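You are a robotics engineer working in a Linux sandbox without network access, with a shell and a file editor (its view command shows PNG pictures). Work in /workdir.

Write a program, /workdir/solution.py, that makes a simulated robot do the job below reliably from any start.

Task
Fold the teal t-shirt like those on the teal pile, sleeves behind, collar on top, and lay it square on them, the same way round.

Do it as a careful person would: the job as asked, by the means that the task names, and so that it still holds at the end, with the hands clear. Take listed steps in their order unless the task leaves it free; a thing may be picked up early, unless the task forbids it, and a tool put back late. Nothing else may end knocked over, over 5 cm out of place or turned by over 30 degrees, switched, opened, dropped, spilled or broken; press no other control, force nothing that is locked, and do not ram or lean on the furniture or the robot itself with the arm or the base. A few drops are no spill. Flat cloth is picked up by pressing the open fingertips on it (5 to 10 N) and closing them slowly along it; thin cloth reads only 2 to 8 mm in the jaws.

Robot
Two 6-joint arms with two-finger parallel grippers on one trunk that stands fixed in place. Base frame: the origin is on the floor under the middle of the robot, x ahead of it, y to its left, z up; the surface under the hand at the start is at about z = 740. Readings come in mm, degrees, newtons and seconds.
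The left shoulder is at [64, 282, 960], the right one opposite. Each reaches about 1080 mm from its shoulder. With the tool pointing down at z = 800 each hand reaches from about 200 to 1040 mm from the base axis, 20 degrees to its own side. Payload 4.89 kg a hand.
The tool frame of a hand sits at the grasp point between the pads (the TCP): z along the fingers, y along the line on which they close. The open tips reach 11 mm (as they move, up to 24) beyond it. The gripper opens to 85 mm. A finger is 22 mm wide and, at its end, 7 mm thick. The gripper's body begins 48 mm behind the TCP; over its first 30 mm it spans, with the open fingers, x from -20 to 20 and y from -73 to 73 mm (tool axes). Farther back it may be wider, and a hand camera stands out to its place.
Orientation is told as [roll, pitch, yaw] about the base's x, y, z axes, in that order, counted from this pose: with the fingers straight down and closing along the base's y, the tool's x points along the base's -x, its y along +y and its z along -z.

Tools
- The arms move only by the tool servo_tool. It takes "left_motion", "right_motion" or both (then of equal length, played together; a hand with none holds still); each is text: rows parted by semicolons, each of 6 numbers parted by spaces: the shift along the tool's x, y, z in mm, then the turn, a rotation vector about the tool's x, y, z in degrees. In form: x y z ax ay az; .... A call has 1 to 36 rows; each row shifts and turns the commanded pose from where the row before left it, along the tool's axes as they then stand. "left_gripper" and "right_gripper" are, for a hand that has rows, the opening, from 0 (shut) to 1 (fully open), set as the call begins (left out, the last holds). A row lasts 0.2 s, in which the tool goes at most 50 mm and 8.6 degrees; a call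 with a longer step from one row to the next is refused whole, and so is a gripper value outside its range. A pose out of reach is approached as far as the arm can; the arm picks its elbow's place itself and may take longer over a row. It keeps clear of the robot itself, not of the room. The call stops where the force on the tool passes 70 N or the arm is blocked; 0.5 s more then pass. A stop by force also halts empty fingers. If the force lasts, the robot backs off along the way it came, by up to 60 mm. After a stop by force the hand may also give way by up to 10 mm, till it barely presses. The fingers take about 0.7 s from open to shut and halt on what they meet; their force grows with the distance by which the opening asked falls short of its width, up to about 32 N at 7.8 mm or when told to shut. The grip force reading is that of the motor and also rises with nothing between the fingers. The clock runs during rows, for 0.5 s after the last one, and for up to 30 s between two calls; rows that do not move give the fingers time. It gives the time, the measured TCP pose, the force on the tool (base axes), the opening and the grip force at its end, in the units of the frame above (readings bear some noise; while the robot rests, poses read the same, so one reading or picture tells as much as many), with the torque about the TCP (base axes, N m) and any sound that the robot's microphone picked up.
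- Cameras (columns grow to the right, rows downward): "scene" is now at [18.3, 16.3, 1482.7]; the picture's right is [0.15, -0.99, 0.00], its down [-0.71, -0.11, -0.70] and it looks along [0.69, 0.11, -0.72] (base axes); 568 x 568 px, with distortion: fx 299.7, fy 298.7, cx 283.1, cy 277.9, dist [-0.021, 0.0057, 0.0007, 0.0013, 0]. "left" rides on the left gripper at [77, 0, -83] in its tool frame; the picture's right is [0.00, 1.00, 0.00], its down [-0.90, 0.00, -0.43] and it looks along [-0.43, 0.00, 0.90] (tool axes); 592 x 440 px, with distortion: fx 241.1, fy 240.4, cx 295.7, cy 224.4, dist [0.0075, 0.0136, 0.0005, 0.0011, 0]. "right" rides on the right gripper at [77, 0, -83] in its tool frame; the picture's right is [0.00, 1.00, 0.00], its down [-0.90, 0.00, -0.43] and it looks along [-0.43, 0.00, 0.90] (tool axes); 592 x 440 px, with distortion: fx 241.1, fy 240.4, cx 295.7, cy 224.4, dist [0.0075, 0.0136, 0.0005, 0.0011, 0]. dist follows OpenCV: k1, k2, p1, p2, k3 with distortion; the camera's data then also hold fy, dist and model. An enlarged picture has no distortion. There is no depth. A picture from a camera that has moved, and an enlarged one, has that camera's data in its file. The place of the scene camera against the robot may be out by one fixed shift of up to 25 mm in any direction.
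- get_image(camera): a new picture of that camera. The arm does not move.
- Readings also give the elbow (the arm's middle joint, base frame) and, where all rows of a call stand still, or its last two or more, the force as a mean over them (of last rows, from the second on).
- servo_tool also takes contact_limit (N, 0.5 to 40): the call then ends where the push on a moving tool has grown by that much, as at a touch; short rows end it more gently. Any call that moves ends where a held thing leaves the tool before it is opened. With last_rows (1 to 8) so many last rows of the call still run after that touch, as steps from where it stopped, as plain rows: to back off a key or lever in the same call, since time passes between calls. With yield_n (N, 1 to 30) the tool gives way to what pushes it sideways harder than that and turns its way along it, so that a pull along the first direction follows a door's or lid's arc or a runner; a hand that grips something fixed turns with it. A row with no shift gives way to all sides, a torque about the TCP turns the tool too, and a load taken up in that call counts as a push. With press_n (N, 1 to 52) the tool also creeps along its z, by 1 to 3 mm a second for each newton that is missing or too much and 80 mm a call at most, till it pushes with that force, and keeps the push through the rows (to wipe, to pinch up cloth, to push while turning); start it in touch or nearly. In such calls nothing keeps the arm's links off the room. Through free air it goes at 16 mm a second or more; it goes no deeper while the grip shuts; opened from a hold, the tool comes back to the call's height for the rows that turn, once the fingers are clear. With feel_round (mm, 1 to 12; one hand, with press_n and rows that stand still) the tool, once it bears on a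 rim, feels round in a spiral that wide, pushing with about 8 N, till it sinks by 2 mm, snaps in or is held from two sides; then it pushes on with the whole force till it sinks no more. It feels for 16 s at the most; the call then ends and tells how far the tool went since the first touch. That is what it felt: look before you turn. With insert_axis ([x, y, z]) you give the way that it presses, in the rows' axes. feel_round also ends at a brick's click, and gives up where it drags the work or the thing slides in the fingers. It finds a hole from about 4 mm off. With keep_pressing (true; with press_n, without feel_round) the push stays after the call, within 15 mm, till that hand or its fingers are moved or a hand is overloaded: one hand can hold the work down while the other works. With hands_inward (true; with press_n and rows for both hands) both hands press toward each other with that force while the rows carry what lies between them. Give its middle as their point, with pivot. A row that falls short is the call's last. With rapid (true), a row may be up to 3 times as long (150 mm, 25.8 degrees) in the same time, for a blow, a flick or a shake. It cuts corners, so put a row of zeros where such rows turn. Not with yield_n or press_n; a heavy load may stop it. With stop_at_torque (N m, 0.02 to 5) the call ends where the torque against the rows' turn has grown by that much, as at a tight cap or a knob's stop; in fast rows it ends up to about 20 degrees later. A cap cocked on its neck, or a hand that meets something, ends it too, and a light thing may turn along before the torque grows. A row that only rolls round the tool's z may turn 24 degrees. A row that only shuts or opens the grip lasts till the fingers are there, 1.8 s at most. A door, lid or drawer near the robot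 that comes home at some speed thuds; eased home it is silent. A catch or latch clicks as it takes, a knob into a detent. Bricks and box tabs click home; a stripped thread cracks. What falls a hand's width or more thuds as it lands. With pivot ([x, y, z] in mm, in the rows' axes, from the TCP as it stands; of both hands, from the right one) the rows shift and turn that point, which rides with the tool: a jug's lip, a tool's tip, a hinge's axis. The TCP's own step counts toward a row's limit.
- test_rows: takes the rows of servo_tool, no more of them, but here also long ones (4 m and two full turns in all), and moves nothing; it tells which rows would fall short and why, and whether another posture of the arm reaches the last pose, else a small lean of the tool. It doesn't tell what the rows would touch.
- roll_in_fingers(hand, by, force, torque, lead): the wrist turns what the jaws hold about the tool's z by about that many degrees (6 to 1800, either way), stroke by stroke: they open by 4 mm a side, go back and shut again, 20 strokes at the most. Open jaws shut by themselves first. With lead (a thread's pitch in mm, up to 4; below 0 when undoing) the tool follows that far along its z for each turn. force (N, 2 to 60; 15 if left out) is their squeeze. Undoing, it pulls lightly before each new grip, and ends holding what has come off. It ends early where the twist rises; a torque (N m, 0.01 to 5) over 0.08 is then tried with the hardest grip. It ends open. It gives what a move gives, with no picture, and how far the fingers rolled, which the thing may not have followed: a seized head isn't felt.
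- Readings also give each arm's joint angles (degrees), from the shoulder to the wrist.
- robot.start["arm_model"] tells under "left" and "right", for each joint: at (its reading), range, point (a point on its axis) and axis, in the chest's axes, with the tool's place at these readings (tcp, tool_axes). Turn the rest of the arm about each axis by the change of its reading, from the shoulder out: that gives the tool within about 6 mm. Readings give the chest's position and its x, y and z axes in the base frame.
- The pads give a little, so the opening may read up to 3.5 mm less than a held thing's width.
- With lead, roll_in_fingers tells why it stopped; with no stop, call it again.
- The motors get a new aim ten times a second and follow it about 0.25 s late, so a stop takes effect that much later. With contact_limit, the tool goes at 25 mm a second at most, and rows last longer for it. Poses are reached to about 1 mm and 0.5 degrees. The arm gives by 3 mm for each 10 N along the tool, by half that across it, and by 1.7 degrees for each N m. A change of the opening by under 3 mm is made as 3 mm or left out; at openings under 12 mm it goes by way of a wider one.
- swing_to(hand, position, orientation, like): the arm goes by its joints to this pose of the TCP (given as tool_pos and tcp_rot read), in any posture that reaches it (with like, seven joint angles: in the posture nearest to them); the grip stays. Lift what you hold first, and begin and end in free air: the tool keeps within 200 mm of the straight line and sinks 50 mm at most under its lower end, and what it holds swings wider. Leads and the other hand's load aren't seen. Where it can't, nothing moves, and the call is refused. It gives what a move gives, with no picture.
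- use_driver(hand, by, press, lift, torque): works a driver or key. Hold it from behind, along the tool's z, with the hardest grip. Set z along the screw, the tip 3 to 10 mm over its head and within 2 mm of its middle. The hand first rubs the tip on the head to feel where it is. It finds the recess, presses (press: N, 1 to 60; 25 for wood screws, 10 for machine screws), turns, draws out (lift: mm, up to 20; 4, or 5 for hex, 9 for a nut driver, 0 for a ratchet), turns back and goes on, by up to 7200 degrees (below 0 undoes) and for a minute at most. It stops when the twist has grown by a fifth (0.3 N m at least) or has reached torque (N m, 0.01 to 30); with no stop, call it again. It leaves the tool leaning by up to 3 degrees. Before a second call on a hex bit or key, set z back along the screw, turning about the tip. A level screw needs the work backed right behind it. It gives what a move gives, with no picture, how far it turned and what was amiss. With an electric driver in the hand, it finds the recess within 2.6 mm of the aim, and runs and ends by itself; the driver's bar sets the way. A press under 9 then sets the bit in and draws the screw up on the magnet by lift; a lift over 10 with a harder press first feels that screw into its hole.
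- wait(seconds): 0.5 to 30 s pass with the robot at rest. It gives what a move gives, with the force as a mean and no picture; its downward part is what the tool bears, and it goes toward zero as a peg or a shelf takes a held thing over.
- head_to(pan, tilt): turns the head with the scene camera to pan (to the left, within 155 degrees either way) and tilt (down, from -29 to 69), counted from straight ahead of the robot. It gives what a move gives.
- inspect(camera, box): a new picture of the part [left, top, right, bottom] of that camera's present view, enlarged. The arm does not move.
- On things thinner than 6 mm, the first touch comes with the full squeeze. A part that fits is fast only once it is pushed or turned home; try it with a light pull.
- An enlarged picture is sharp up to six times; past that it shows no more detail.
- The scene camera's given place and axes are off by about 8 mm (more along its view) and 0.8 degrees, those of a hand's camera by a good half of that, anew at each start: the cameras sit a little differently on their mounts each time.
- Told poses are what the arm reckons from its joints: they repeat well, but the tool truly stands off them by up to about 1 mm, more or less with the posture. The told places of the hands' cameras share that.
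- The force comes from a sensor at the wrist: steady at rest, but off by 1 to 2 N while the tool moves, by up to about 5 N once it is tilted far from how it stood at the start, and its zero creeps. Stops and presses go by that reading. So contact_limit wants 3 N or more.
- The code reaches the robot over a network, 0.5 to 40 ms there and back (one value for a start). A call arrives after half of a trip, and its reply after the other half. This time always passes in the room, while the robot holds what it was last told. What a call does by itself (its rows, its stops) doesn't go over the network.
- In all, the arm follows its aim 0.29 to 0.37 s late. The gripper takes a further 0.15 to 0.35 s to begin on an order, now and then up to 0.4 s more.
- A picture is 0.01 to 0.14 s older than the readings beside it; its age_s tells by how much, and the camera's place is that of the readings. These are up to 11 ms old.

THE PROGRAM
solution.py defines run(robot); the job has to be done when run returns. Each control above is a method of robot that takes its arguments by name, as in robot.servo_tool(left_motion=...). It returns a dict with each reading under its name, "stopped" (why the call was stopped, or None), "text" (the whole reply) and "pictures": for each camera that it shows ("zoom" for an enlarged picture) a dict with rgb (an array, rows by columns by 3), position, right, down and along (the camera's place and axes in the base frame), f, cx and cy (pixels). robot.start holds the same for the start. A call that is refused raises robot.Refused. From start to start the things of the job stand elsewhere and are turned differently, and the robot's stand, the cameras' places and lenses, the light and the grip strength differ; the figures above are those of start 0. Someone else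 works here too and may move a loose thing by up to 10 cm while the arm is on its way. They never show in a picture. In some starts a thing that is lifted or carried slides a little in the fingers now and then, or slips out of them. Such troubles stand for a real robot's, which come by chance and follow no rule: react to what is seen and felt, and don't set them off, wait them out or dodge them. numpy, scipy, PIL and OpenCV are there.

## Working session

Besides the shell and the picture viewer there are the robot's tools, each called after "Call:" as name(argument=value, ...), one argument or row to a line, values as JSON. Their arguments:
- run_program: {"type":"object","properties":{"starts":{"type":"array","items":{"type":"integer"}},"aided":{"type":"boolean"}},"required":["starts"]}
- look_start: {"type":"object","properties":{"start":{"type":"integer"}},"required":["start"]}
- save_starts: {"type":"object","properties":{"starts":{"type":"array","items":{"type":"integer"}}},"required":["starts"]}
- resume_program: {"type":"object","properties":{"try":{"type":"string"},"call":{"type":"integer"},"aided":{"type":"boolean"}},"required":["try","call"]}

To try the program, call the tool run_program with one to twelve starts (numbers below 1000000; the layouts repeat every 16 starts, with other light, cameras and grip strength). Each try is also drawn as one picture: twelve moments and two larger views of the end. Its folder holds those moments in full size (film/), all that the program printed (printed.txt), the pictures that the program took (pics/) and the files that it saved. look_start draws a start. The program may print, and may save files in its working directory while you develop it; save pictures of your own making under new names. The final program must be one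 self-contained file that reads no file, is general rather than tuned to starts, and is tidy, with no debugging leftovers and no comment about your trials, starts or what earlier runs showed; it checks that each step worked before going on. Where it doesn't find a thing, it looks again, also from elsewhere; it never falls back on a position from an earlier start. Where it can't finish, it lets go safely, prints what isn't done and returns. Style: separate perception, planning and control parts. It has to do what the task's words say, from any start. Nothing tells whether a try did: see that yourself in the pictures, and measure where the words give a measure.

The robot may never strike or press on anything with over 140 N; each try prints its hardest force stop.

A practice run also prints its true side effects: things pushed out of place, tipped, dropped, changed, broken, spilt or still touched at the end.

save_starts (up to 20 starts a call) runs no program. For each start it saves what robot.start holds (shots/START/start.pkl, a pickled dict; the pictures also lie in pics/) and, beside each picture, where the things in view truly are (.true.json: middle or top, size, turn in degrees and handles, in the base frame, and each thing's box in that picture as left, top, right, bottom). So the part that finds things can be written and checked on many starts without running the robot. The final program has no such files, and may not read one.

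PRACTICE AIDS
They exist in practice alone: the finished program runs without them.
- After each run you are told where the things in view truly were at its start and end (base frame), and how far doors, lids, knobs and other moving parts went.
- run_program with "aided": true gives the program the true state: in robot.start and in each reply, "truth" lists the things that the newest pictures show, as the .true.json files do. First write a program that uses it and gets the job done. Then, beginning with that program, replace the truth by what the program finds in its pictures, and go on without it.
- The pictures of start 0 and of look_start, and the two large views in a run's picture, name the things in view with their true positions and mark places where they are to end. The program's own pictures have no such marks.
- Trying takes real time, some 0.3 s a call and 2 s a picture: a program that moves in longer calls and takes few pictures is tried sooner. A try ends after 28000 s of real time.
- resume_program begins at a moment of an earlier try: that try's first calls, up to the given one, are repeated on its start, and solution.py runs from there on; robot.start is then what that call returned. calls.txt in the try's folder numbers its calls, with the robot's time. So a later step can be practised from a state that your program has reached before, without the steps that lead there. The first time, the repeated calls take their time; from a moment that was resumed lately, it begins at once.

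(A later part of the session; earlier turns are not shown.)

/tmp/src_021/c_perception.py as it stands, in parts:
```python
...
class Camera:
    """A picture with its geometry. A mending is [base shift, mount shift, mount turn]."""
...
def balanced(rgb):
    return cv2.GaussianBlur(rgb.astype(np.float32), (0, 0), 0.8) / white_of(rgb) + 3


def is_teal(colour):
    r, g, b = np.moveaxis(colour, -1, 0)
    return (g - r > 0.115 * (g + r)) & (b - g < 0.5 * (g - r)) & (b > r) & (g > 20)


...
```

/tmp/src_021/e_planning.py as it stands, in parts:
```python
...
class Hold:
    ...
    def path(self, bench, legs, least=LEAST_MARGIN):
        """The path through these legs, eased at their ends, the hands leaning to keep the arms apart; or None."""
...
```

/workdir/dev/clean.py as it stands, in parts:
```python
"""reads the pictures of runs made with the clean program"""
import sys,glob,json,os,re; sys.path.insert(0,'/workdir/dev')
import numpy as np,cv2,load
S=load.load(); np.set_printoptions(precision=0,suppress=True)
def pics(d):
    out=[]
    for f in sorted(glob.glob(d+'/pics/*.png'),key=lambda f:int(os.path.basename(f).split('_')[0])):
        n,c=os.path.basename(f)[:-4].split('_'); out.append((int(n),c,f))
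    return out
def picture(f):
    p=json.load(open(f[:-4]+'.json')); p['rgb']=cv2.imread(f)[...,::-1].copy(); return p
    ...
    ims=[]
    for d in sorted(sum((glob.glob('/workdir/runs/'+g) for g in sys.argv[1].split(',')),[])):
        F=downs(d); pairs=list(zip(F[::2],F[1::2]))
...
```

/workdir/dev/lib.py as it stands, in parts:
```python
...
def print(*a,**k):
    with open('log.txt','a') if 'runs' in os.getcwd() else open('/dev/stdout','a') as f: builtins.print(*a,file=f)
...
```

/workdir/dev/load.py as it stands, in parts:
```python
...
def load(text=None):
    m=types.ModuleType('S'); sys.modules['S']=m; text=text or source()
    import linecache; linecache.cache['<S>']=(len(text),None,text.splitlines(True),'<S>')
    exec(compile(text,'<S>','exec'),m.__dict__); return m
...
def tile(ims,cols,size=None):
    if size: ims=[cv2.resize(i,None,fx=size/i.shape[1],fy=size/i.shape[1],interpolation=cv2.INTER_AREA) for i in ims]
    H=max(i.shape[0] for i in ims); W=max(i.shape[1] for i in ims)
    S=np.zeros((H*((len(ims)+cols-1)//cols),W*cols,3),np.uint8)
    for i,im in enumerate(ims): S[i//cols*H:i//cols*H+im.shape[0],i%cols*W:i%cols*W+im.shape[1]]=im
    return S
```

View /tmp/o.png

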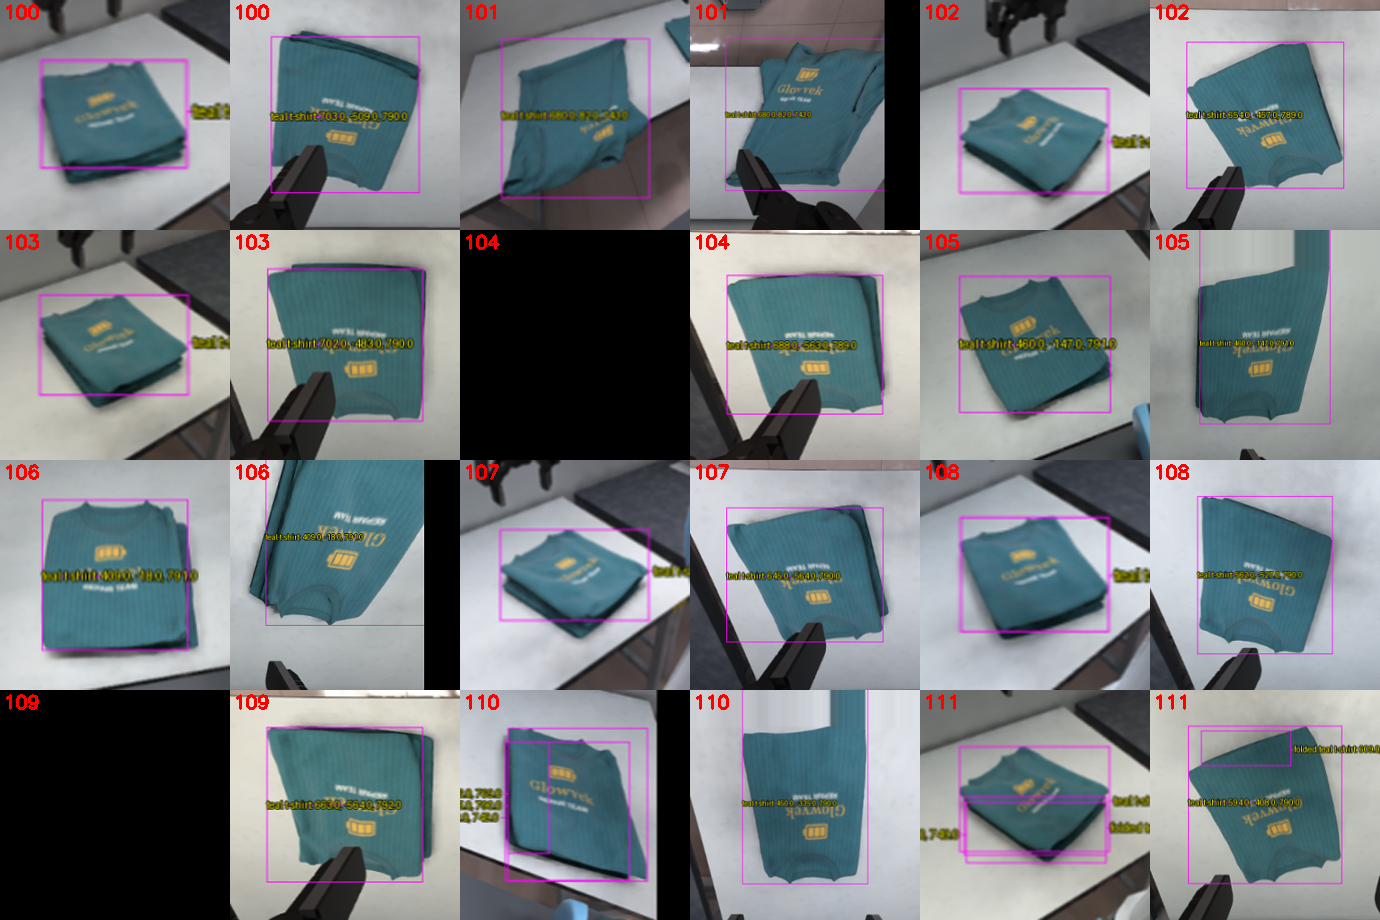

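```bash
cd /workdir && cat > dev/story.py <<'EOF'
import sys; sys.path.insert(0,'/workdir/dev')
from clean import *
d=glob.glob('/workdir/runs/'+sys.argv[1])[0]; lo,hi=int(sys.argv[2]),int(sys.argv[3]); size=int(sys.argv[4]) if len(sys.argv)>4 else 200
P=pics(d); ims=[]
for i,(n,c,f) in enumerate(P):
    if not lo<=n<=hi: continue
    nxt=P[i+1] if i+1<len(P) else (0,'',0)
    if c!='zoom' and nxt[1]=='zoom' and nxt[0]==n+1 and len(sys.argv)<6: continue
    im=cv2.imread(f)
    if c=='zoom' and len(sys.argv)<6:
        p=picture(f); cam=S.Camera(p); m=S.is_teal(S.balanced(cam.rgb))
        if P[i-1][1]=='scene' and i+1<len(P) and nxt[1]=='scene' and i+2<len(P) and P[i+2][1]=='zoom' and nxt[0]<=n+2: continue
    k=size/max(im.shape[:2]); im=cv2.resize(im,None,fx=k,fy=k,interpolation=cv2.INTER_AREA); cv2.putText(im,str(n),(3,14),0,.5,(0,0,255),1); ims.append(im)
print(len(ims)); cv2.imwrite('/tmp/o.png',load.tile(ims,1800//size))
EOF
python3 dev/story.py 021_start101 50 2000 180; cat runs/021_start101/printed.txt; grep -c . runs/021_start101/calls.txt; grep -v "servo_tool$\|get_image$\|inspect$\|head_to$" runs/021_start10[179]/calls.txt | head
```

```text
92
Trying again: the cloth slipped out of the fingers.
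Trying again: the cloth slipped out of the fingers.
Folding anew: the shirt on the pile is over the edge.
Trying again: stopped in row 14 (left hand): the held thing left the tool; the commanded pose is now the measured one.
Trying again: the cloth slipped out of the fingers.
Not done: the shirt isn't folded and on the pile.
836
```

View /tmp/o.png

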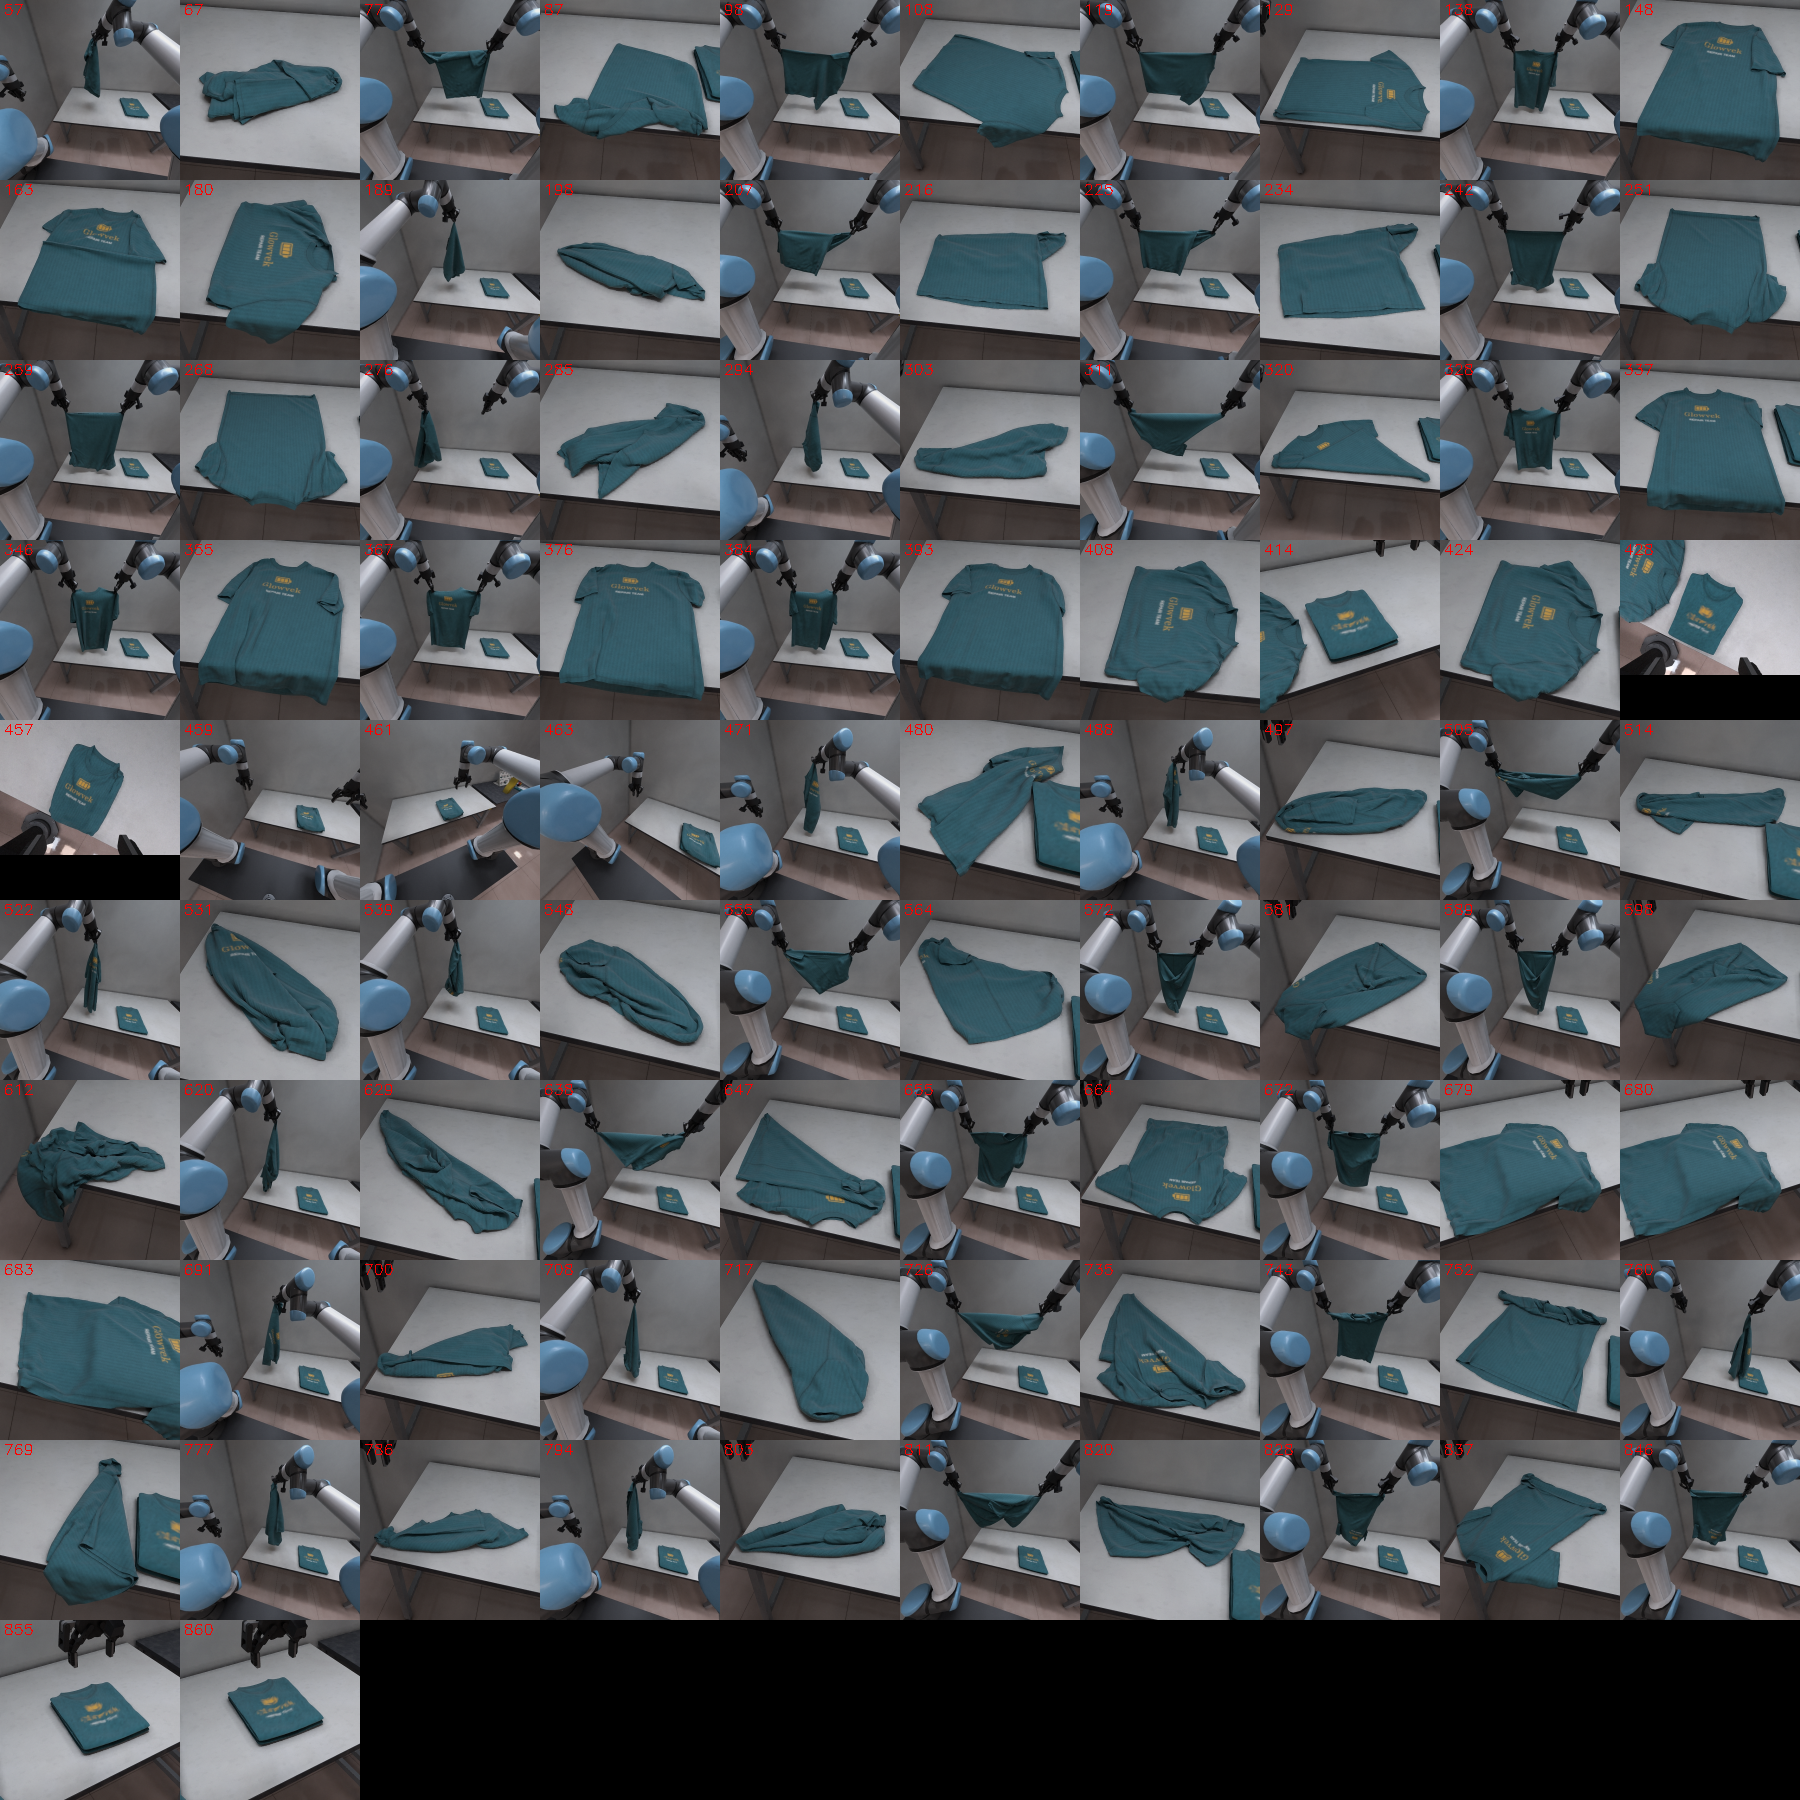

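```bash
cd /workdir && python3 dev/story.py 021_start107 40 2000 225; cp /tmp/o.png /tmp/o107.png; python3 dev/story.py 021_start109 40 2000 225; cp /tmp/o.png /tmp/o109.png; cat > /tmp/calls.py <<'EOF'
import sys
L=[l.split() for l in open(sys.argv[1])]; t=0; out=[]
for l in L:
    if not l[0].isdigit(): continue
    u=float(l[1]); n={'servo_tool':'','get_image':'I','inspect':'Z','head_to':'H'}.get(l[3],l[3])
    out.append((f'[{l[0]}@{u:.0f}]' if n=='I' else '')+(n or f'{u-t:.1f}')); t=u
print(' '.join(out))
EOF
python3 /tmp/calls.py runs/021_start107/calls.txt; echo; python3 /tmp/calls.py runs/021_start109/calls.txt; head -3 runs/021_start107/calls.txt
```

```text
22
37
1.8 H [3@3]I 2.7 1.5 H [7@8]I Z Z 1.1 3.2 2.5 1.8 1.5 H [16@20]I Z Z 2.4 2.8 2.4 H [23@29]I Z Z 2.7 H [28@33]I Z Z 1.4 1.4 4.1 1.9 H [36@44]I Z H [39@45]I H [41@47]I Z H [44@49]I Z H 2.6 1.5 1.5 5.6 3.7 1.4 2.2 H [55@71]I Z H [58@73]I Z H 1.8 2.4 1.5 1.5 3.6 1.1 [67@86]I 5.9 1.3 3.2 H [72@98]I Z H [75@100]I Z H 2.4 1.5 1.5 5.7 4.3 2.9 [84@121]I 5.7 2.4 3.0 H [89@133]I Z H [92@135]I Z H 2.7 2.4 1.5 5.7 3.7 2.4 [101@156]I 8.4 0.9 1.5 2.4 H [107@171]I Z H [110@173]I Z H 1.9 1.7 1.5 5.6 3.7 1.1 [119@190]I 5.9 1.4 3.2 H [124@202]I Z H [127@204]I Z H 1.7 1.7 1.4 1.7 1.5 1.3 1.5 1.4 3.5 2.8 [140@224]I 6.1 2.2 1.7 H [145@236]I Z H [148@238]I Z H 2.0 1.5 1.5 5.7 4.0 2.2 [157@258]I 7.4 1.4 3.4 H [162@271]I Z H [165@273]I Z 2.9 2.5 1.5 5.7 1.3 2.2 8.0 1.5 2.2 H [177@303]I Z H [180@305]I Z 2.4 4.8 2.8 H [186@316]I Z [188@317]I Z H [191@318]I Z 2.9 0.9 [195@323]I Z 2.7 1.5 2.6 1.5 2.7 1.9 1.4 8.0 3.9 2.4 3.4 1.5 1.5 1.3 2.8 2.3 0.9 [214@365]I Z 2.7 2.6 4.2 2.1 1.3 2.3 2.3 H [224@384]I Z 2.8 5.0 3.0 H [230@396]I Z

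2.2 H [3@3]I 2.4 1.5 H [7@8]I Z Z 1.1 3.2 2.4 1.9 2.4 H [16@21]I Z Z 2.4 2.8 2.4 H [23@29]I Z Z 2.3 H [28@33]I Z Z 1.5 1.4 4.2 1.7 H [36@44]I Z H [39@46]I H [41@48]I Z H [44@49]I Z H 1.9 1.5 5.6 3.4 1.0 [52@64]I 4.4 1.7 2.8 H [57@75]I Z H [60@77]I Z H 1.7 1.5 1.5 1.5 3.9 2.0 [69@91]I 6.1 1.2 2.5 H [74@102]I Z H [77@104]I Z H 1.5 1.7 1.5 2.6 4.1 3.3 [86@120]I 6.5 1.5 2.1 H [91@132]I Z H [94@134]I Z H 1.4 1.7 1.5 1.5 3.3 2.2 [103@147]I 6.3 1.5 3.2 H [108@160]I Z H [111@161]I Z H 3.0 1.7 1.5 5.6 3.3 2.7 1.5 3.4 2.8 2.0 [124@191]I 5.8 2.1 3.3 1.7 1.3 H [131@207]I Z H [134@209]I Z H 1.6 1.7 1.5 5.7 3.5 3.0 [143@228]I 5.3 1.5 3.0 H [148@239]I Z H [151@241]I Z H 2.6 2.6 1.5 5.6 4.7 3.7 [160@264]I 7.3 1.5 2.4 H [165@276]I Z Z H [169@278]I Z H 2.1 1.7 1.5 1.4 5.7 5.0 2.4 [179@301]I 7.8 1.4 2.3 H [184@314]I Z H [187@316]I Z H 1.6 1.7 1.5 5.7 3.1 2.3 [196@335]I 7.4 1.4 2.1 H [201@348]I Z H [204@349]I Z H 2.0 1.7 1.4 1.5 1.7 3.7 2.4 [214@367]I 7.3 1.3 3.2 H [219@381]I Z H [222@382]I Z 4.0 2.6 1.5 5.7 1.2 2.4 6.9 1.5 2.9 H [234@413]I Z H [237@414]I Z H 2.8 1.7 1.5 1.4 3.9 1.1 [246@429]I 5.3 1.5 2.2 H [251@439]I Z H [254@441]I Z H 1.5 1.6 5.7 3.4 2.7 [262@458]I 5.7 1.5 2.2 H [267@469]I Z H [270@471]I Z H 1.6 1.5 1.5 5.6 3.8 2.4 [279@489]I 7.0 1.5 1.7 H [284@501]I Z H [287@502]I Z 3.0 1.6 1.5 5.7 1.9 2.0 6.3 1.4 2.8 H [299@530]I Z H [302@532]I Z 3.4 5.6 2.3 H [308@545]I Z [310@545]I Z H [313@547]I Z 3.0 0.8 [317@551]I Z 2.8 1.5 1.7 1.4 5.7 2.0 1.4 7.9 3.5 2.2 3.4 1.7 2.2 1.3 3.0 2.4 0.9 [336@596]I Z 2.9 2.6 5.4 3.0 H [343@612]I Z
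1 1.8 s servo_tool
2 2.9 s head_to
3 2.9 s get_image
```

View /tmp/o107.png

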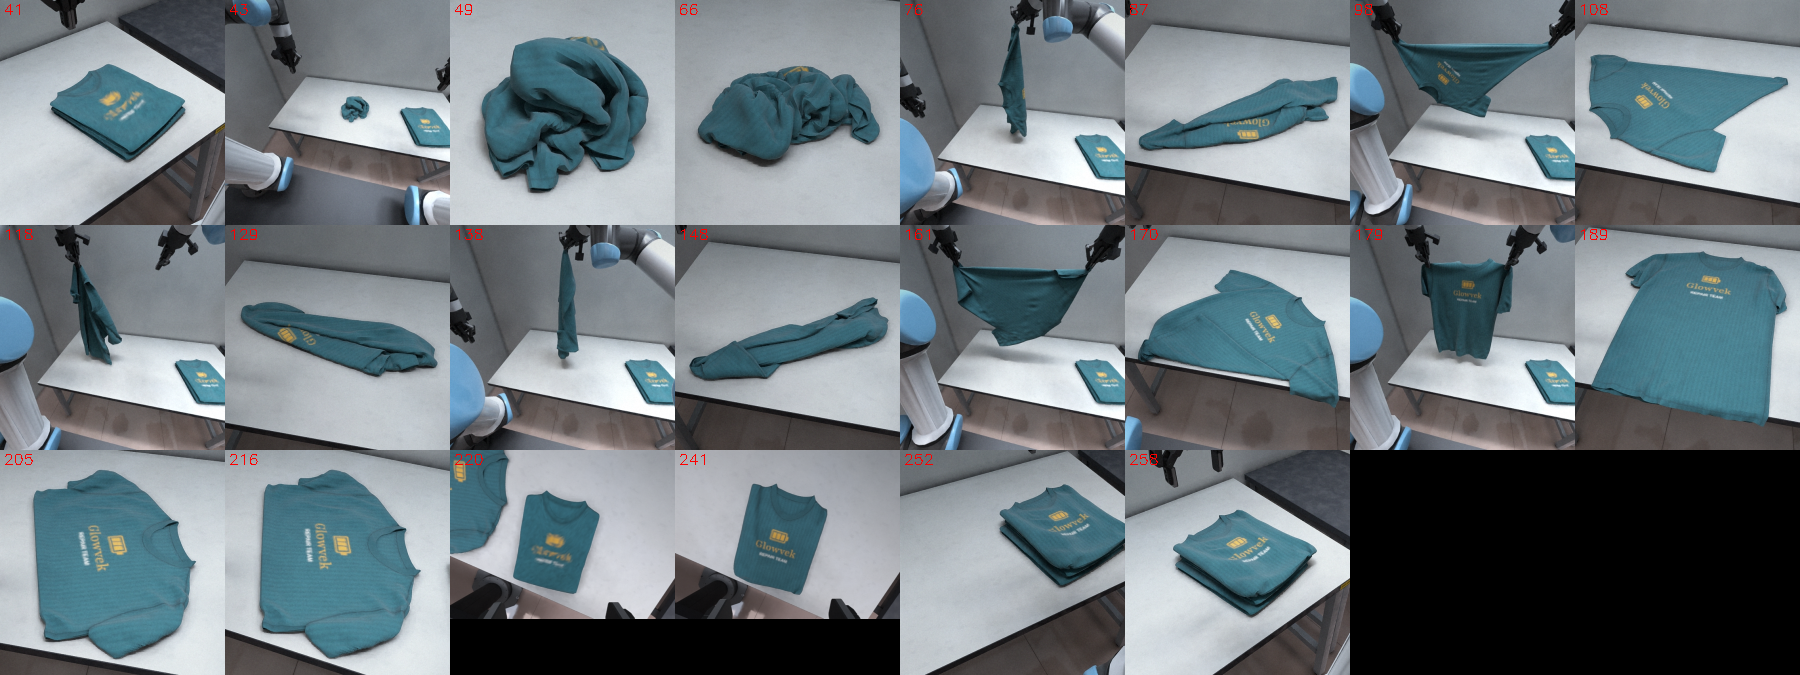

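View /tmp/o109.png

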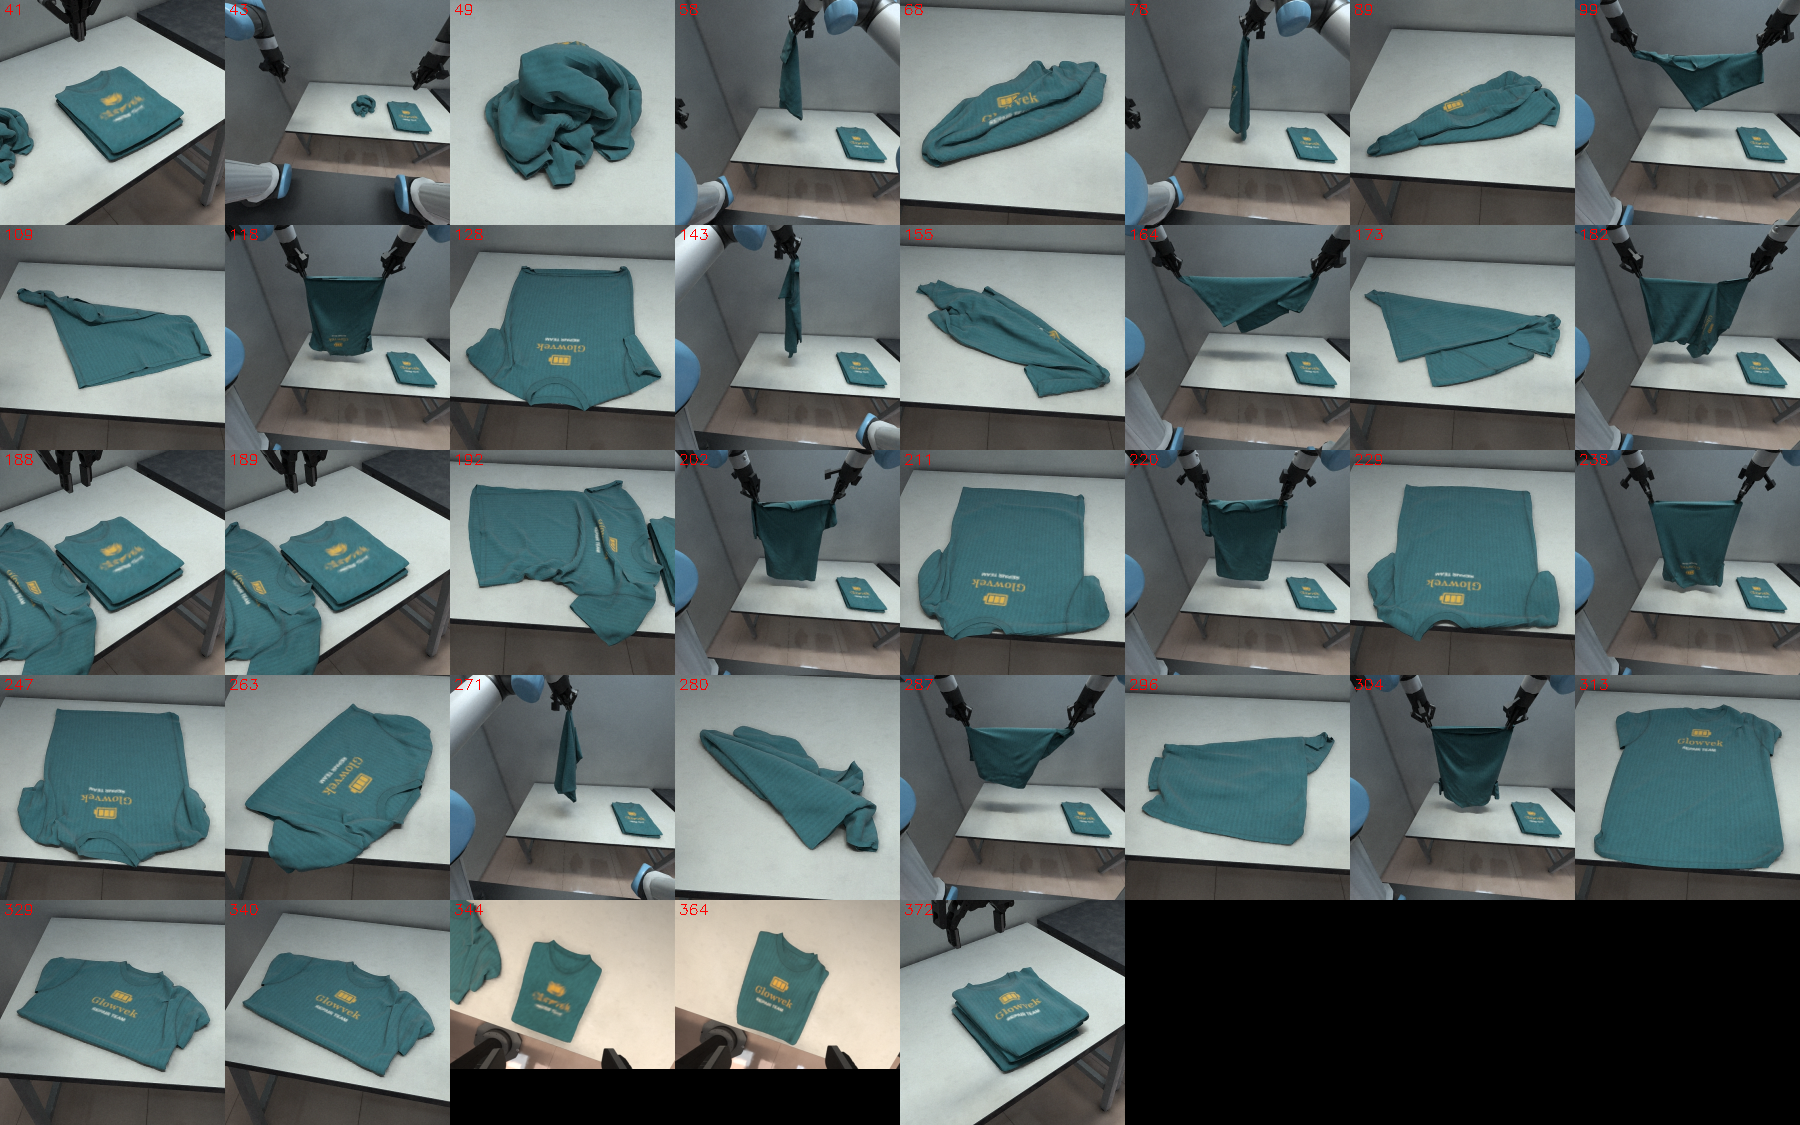

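Call:
save_starts(
  starts=[100,101,102,103,104,105,106,107,108,109,110,111],
)

```text
shots/100: start.pkl, pics/000_scene.true.json, pics/000_right.true.json, pics/000_left.true.json
shots/101: start.pkl, pics/000_scene.true.json, pics/000_right.true.json, pics/000_left.true.json
shots/102: start.pkl, pics/000_scene.true.json, pics/000_right.true.json, pics/000_left.true.json
shots/103: start.pkl, pics/000_scene.true.json, pics/000_right.true.json, pics/000_left.true.json
shots/104: start.pkl, pics/000_scene.true.json, pics/000_right.true.json, pics/000_left.true.json
shots/105: start.pkl, pics/000_scene.true.json, pics/000_right.true.json, pics/000_left.true.json
shots/106: start.pkl, pics/000_scene.true.json, pics/000_right.true.json, pics/000_left.true.json
shots/107: start.pkl, pics/000_scene.true.json, pics/000_right.true.json, pics/000_left.true.json
shots/108: start.pkl, pics/000_scene.true.json, pics/000_right.true.json, pics/000_left.true.json
shots/109: start.pkl, pics/000_scene.true.json, pics/000_right.true.json, pics/000_left.true.json
shots/110: start.pkl, pics/000_scene.true.json, pics/000_right.true.json, pics/000_left.true.json
shots/111: start.pkl, pics/000_scene.true.json, pics/000_right.true.json, pics/000_left.true.json
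```

```bash
cd /workdir && ls runs/021_start109/film runs/021_start107/film runs/021_start102/film; cat runs/021_start109/pics/143_scene.json; echo; cat src/b_geometry.py
```

```text
runs/021_start102/film:
00_0s.png
01_135s.png
02_285s.png
03_426s.png
04_530s.png
05_633s.png
06_711s.png
07_769s.png
08_804s.png
09_857s.png
10_900s.png
11_982s.png

runs/021_start107/film:
00_0s.png
01_33s.png
02_55s.png
03_92s.png
04_129s.png
05_165s.png
06_215s.png
07_258s.png
08_290s.png
09_317s.png
10_355s.png
11_396s.png

runs/021_start109/film:
00_0s.png
01_48s.png
02_117s.png
03_191s.png
04_264s.png
05_335s.png
06_407s.png
07_471s.png
08_502s.png
09_532s.png
10_579s.png
11_612s.png
{"position": [31.9, 8.8, 1506.1], "right": [0.0747, -0.9972, 0.0], "down": [-0.5541, -0.0415, -0.8314], "along": [0.8291, 0.0621, -0.5557], "f": 254.9, "cx": 283.1, "cy": 277.9, "fy": 254.0, "dist": [-0.021, 0.0057, 0.0007, 0.0013, 0], "model": "radial", "age_s": 0.013}
# ----------------------------------------------------------------------------------------
# Geometry
# ----------------------------------------------------------------------------------------
# A pose is [x, y, z, yaw, lean_x, lean_y]: the fingers point down, are turned by yaw about
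# the vertical and then leaned toward (lean_x, lean_y) by that vector's length.

FINGERS_DOWN = np.diag([-1.0, 1.0, -1.0])
FULL_OPENING, PINCH_OPENING, DEEP_OPENING = 85.0, 40.0, 60.0


def heading(angle):
    """The level unit vector at this angle from the x axis."""
    a = np.radians(angle)
    return np.stack([np.cos(a), np.sin(a)], -1)


def bearing(v):
    v = np.asarray(v)
    return np.degrees(np.arctan2(v[..., 1], v[..., 0]))


def wrap(angle, period=360.0):
    return (angle + period / 2) % period - period / 2


def norm(v):
    return np.linalg.norm(v, axis=-1)


def unit(v):
    return v / np.maximum(norm(v), 1e-9)[..., None]


def dot(a, b):
    return (a * b).sum(-1)


def joined(*parts):
    """Vectors made of these parts, one for each entry of the parts."""
    return np.stack(np.broadcast_arrays(*parts), -1).astype(float)


def turned(points, angle):
    c, s = heading(angle)
    return np.asarray(points, float) @ np.array([[c, s], [-s, c]])


def at_height(points, z):
    return joined(*np.moveaxis(np.asarray(points), -1, 0), z)


def axes_of(poses):
    """The tool's axes, as the columns of a matrix."""
    flat = np.reshape(poses, (-1, 6))
    lean = Rotation.from_rotvec(joined(flat[:, 5], -flat[:, 4], 0), degrees=True)
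    yaw = Rotation.from_rotvec(joined(0, 0, flat[:, 3]), degrees=True)
    return ((lean * yaw).as_matrix() @ FINGERS_DOWN).reshape(*np.shape(poses)[:-1], 3, 3)


def pose_of(position, axes, yaw_near):
    lean = unit(axes[:2, 2]) * np.degrees(np.arccos(np.clip(-axes[2, 2], -1, 1)))
    yaw = bearing(-(FINGERS_DOWN @ axes_of([0, 0, 0, 0, *lean]).T @ axes)[:2, 0])
    return np.array([*position, yaw_near + wrap(yaw - yaw_near), *lean])


def tip_reach(opening):
    """How far the fingertips stand beyond the TCP; they swing on 57 mm links."""
    sine = opening / 114.3 - 0.1
    return 11 + 57.15 * (np.sqrt(1 - sine ** 2) - 0.765)


def raised(poses, by):
    return poses + [0, 0, by, 0, 0, 0]


def tip_of(poses):
    return poses[..., :3] + tip_reach(0) * axes_of(poses)[..., 2]


def tip_pose(tip, yaw, lean, floor, opening=0.0):
    """The pose with the fingertips here, or as much higher as keeps them off the floor."""
    poses = joined(*np.moveaxis(tip, -1, 0), yaw, *np.moveaxis(lean, -1, 0))
    axes = axes_of(poses)
    lowest = poses[..., 2] - 11 * np.abs(axes[..., 2, 0]) - (opening / 2 + 7) * np.abs(axes[..., 2, 1])
    poses[..., :3] -= tip_reach(opening) * axes[..., 2]
    poses[..., 2] += np.maximum(floor - lowest, 0.0)
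    return poses


def evenly(polygon, spacing):
    """Points at even steps round a closed polygon."""
    ring = np.vstack([polygon, polygon[:1]])
    run = np.concatenate([[0], np.cumsum(np.linalg.norm(np.diff(ring, axis=0), axis=1))])
    return blend(np.arange(0, run[-1], spacing), run, ring)


def blend(at, knots, values):
    """Rows of values, given at the knots, interpolated along straight lines."""
    return np.stack([np.interp(at, knots, column) for column in np.transpose(values)], -1)


def hull_of(points):
    return cv2.convexHull(np.asarray(points, np.float32))[:, 0].astype(float)


class Arm:
    """Reach and bulk of one arm in its elbow-up posture. The right arm is worked out mirrored."""

    HAND_BALLS = np.array([[0, 0, -170], [0, 0, -100], [0, 35, -42], [0, -35, -42], [77, 0, -83]])
    RADII = np.float32([72] * 5 + [62, 55, 52, 52] + [50, 50] + [48, 55, 35, 35, 30])

    def __init__(self, hand, model, chest):
        self.mirror = np.array([1.0, SIDE[hand], 1.0])
        point = (np.array(model["point"]) + chest) * self.mirror
        axis = np.array(model["axis"]) * self.mirror
        tcp = (np.array(model["tcp"]) + chest) * self.mirror
        out = axis[1] * np.sign(axis[1] @ (point[0] - point[1]))
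        flange = point[5] + axis[5] * ((point[6] - point[5]) @ axis[5])
        self.root = np.array([*point[0, :2], point[1, 2]])
        self.base = (self.root * self.mirror)[:2]
        self.upper = norm(np.cross(point[3] - point[1], out))
        self.fore = norm(np.cross(point[4] - point[3], out))
        self.wrist = norm(flange - point[5])
        self.tool = norm(tcp - flange)
        self.inset = (self.root - flange) @ out
        self.limits = np.array(model["range"])[[1, 3, 4, 6]] + [4, -4]

    def azimuth(self, places):
        """The way the arm points when its hand is over these places."""
        d = np.asarray(places)[..., :2] - self.base
        return bearing(d) + self.mirror[1] * np.degrees(np.arcsin(self.inset / np.maximum(norm(d), self.inset)))

    def posture(self, poses):
        """How far inside its reach the arm is at these poses, and the centres of balls that cover it."""
        axes = axes_of(poses) * self.mirror[:, None]
        x, z, tcp, up = axes[..., 0], axes[..., 2], poses[..., :3] * self.mirror, np.array([0, 0, 1.0])
        flange = tcp - self.tool * z
        pan = self.mirror[1] * self.azimuth(flange * self.mirror)
        ahead, out = at_height(heading(pan), 0), at_height(heading(pan + 90), 0)
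        link = unit(np.cross(z, out))
        wrist = flange - self.wrist * link - self.root
        span = np.hypot(dot(wrist, ahead), wrist[..., 2])
        elbow = np.arccos(np.clip((span ** 2 - self.upper ** 2 - self.fore ** 2) / (2 * self.upper * self.fore), -1, 1))
        lift = (np.arctan2(dot(wrist, ahead), wrist[..., 2])
                - np.arctan2(self.fore * np.sin(elbow), self.upper + self.fore * np.cos(elbow)))
        bend = (np.degrees(lift + elbow - np.arctan2(dot(link, ahead), link[..., 2])) + 166) % 360 - 76
        roll = np.degrees(np.arctan2(dot(np.cross(link, x), z), -dot(link, x)))
        joints = joined(np.degrees(lift), np.degrees(elbow), bend, roll)
        margin = np.min([self.upper + self.fore - 8 - span, span - 160,
                         norm((flange - self.root)[..., :2]) - self.inset - 70,
                         500 * (0.88 - np.abs(dot(z, out))), 5 * (200 - np.abs(poses[..., 3] - self.mirror[1] * pan)),
                         5 * np.minimum(joints - self.limits[:, 0], self.limits[:, 1] - joints).min(-1)], axis=0)
        upper = self.upper * (np.sin(lift)[..., None] * ahead + np.cos(lift)[..., None] * up)
        fore = wrist + self.inset * out - upper
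        balls = [self.root + share * upper - self.inset * out for share in np.linspace(0, 1, 5)]
        balls += [self.root + upper + share * fore for share in np.linspace(0, 1, 4)]
        balls += [self.root + wrist, flange] + [tcp + axes @ ball for ball in self.HAND_BALLS]
        return margin, np.stack(balls, -2) * self.mirror

    def pose_at(self, tips, yaw, floor, extra_lean=0.0):
        """The poses that put the shut fingertips here, leaned outward as far as the reach calls for."""
        azimuth = self.azimuth(tips)
        ahead, rise = dot(tips[..., :2] - self.base, heading(azimuth)), tips[..., 2] - self.root[2]
        down = self.tool + tip_reach(0)
        hand, arm, distance = np.hypot(self.wrist, down), self.upper + self.fore - 45, np.hypot(ahead, rise)
        spread = np.arccos(np.clip((distance ** 2 + hand ** 2 - arm ** 2) / (2 * distance * hand), -1, 1))
        lean = np.degrees(np.arctan2(ahead, -rise) - np.arctan2(self.wrist, down) - np.maximum(spread, 0.3))
        lean = np.clip(lean, 0, np.maximum(30 + 0.4 * (tips[..., 2] - floor), 30))
        yaw = np.clip(yaw, azimuth - 155, azimuth + 155)
        return tip_pose(tips, yaw, lean[..., None] * heading(azimuth) + extra_lean, floor)


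@dataclass
class Rect:
    """A level rectangle; its length lies along its angle."""

    centre: np.ndarray
    angle: float
    length: float
    width: float

    def place(self, local):
        return self.centre + turned(local, self.angle)

    def local(self, points):
        return turned(np.asarray(points) - self.centre, -self.angle)

    def corners(self, grow=0.0):
        """Front left, front right, back right, back left."""
        a, b = self.length / 2 + grow, self.width / 2 + grow
        return self.place([[a, b], [a, -b], [-a, -b], [-a, b]])

    def depth(self, points):
        """How far inside these points are; below zero outside."""
        over = np.abs(self.local(points)) - [self.length / 2, self.width / 2]
        return -np.linalg.norm(np.maximum(over, 0), axis=-1) - np.minimum(over.max(-1), 0)
```

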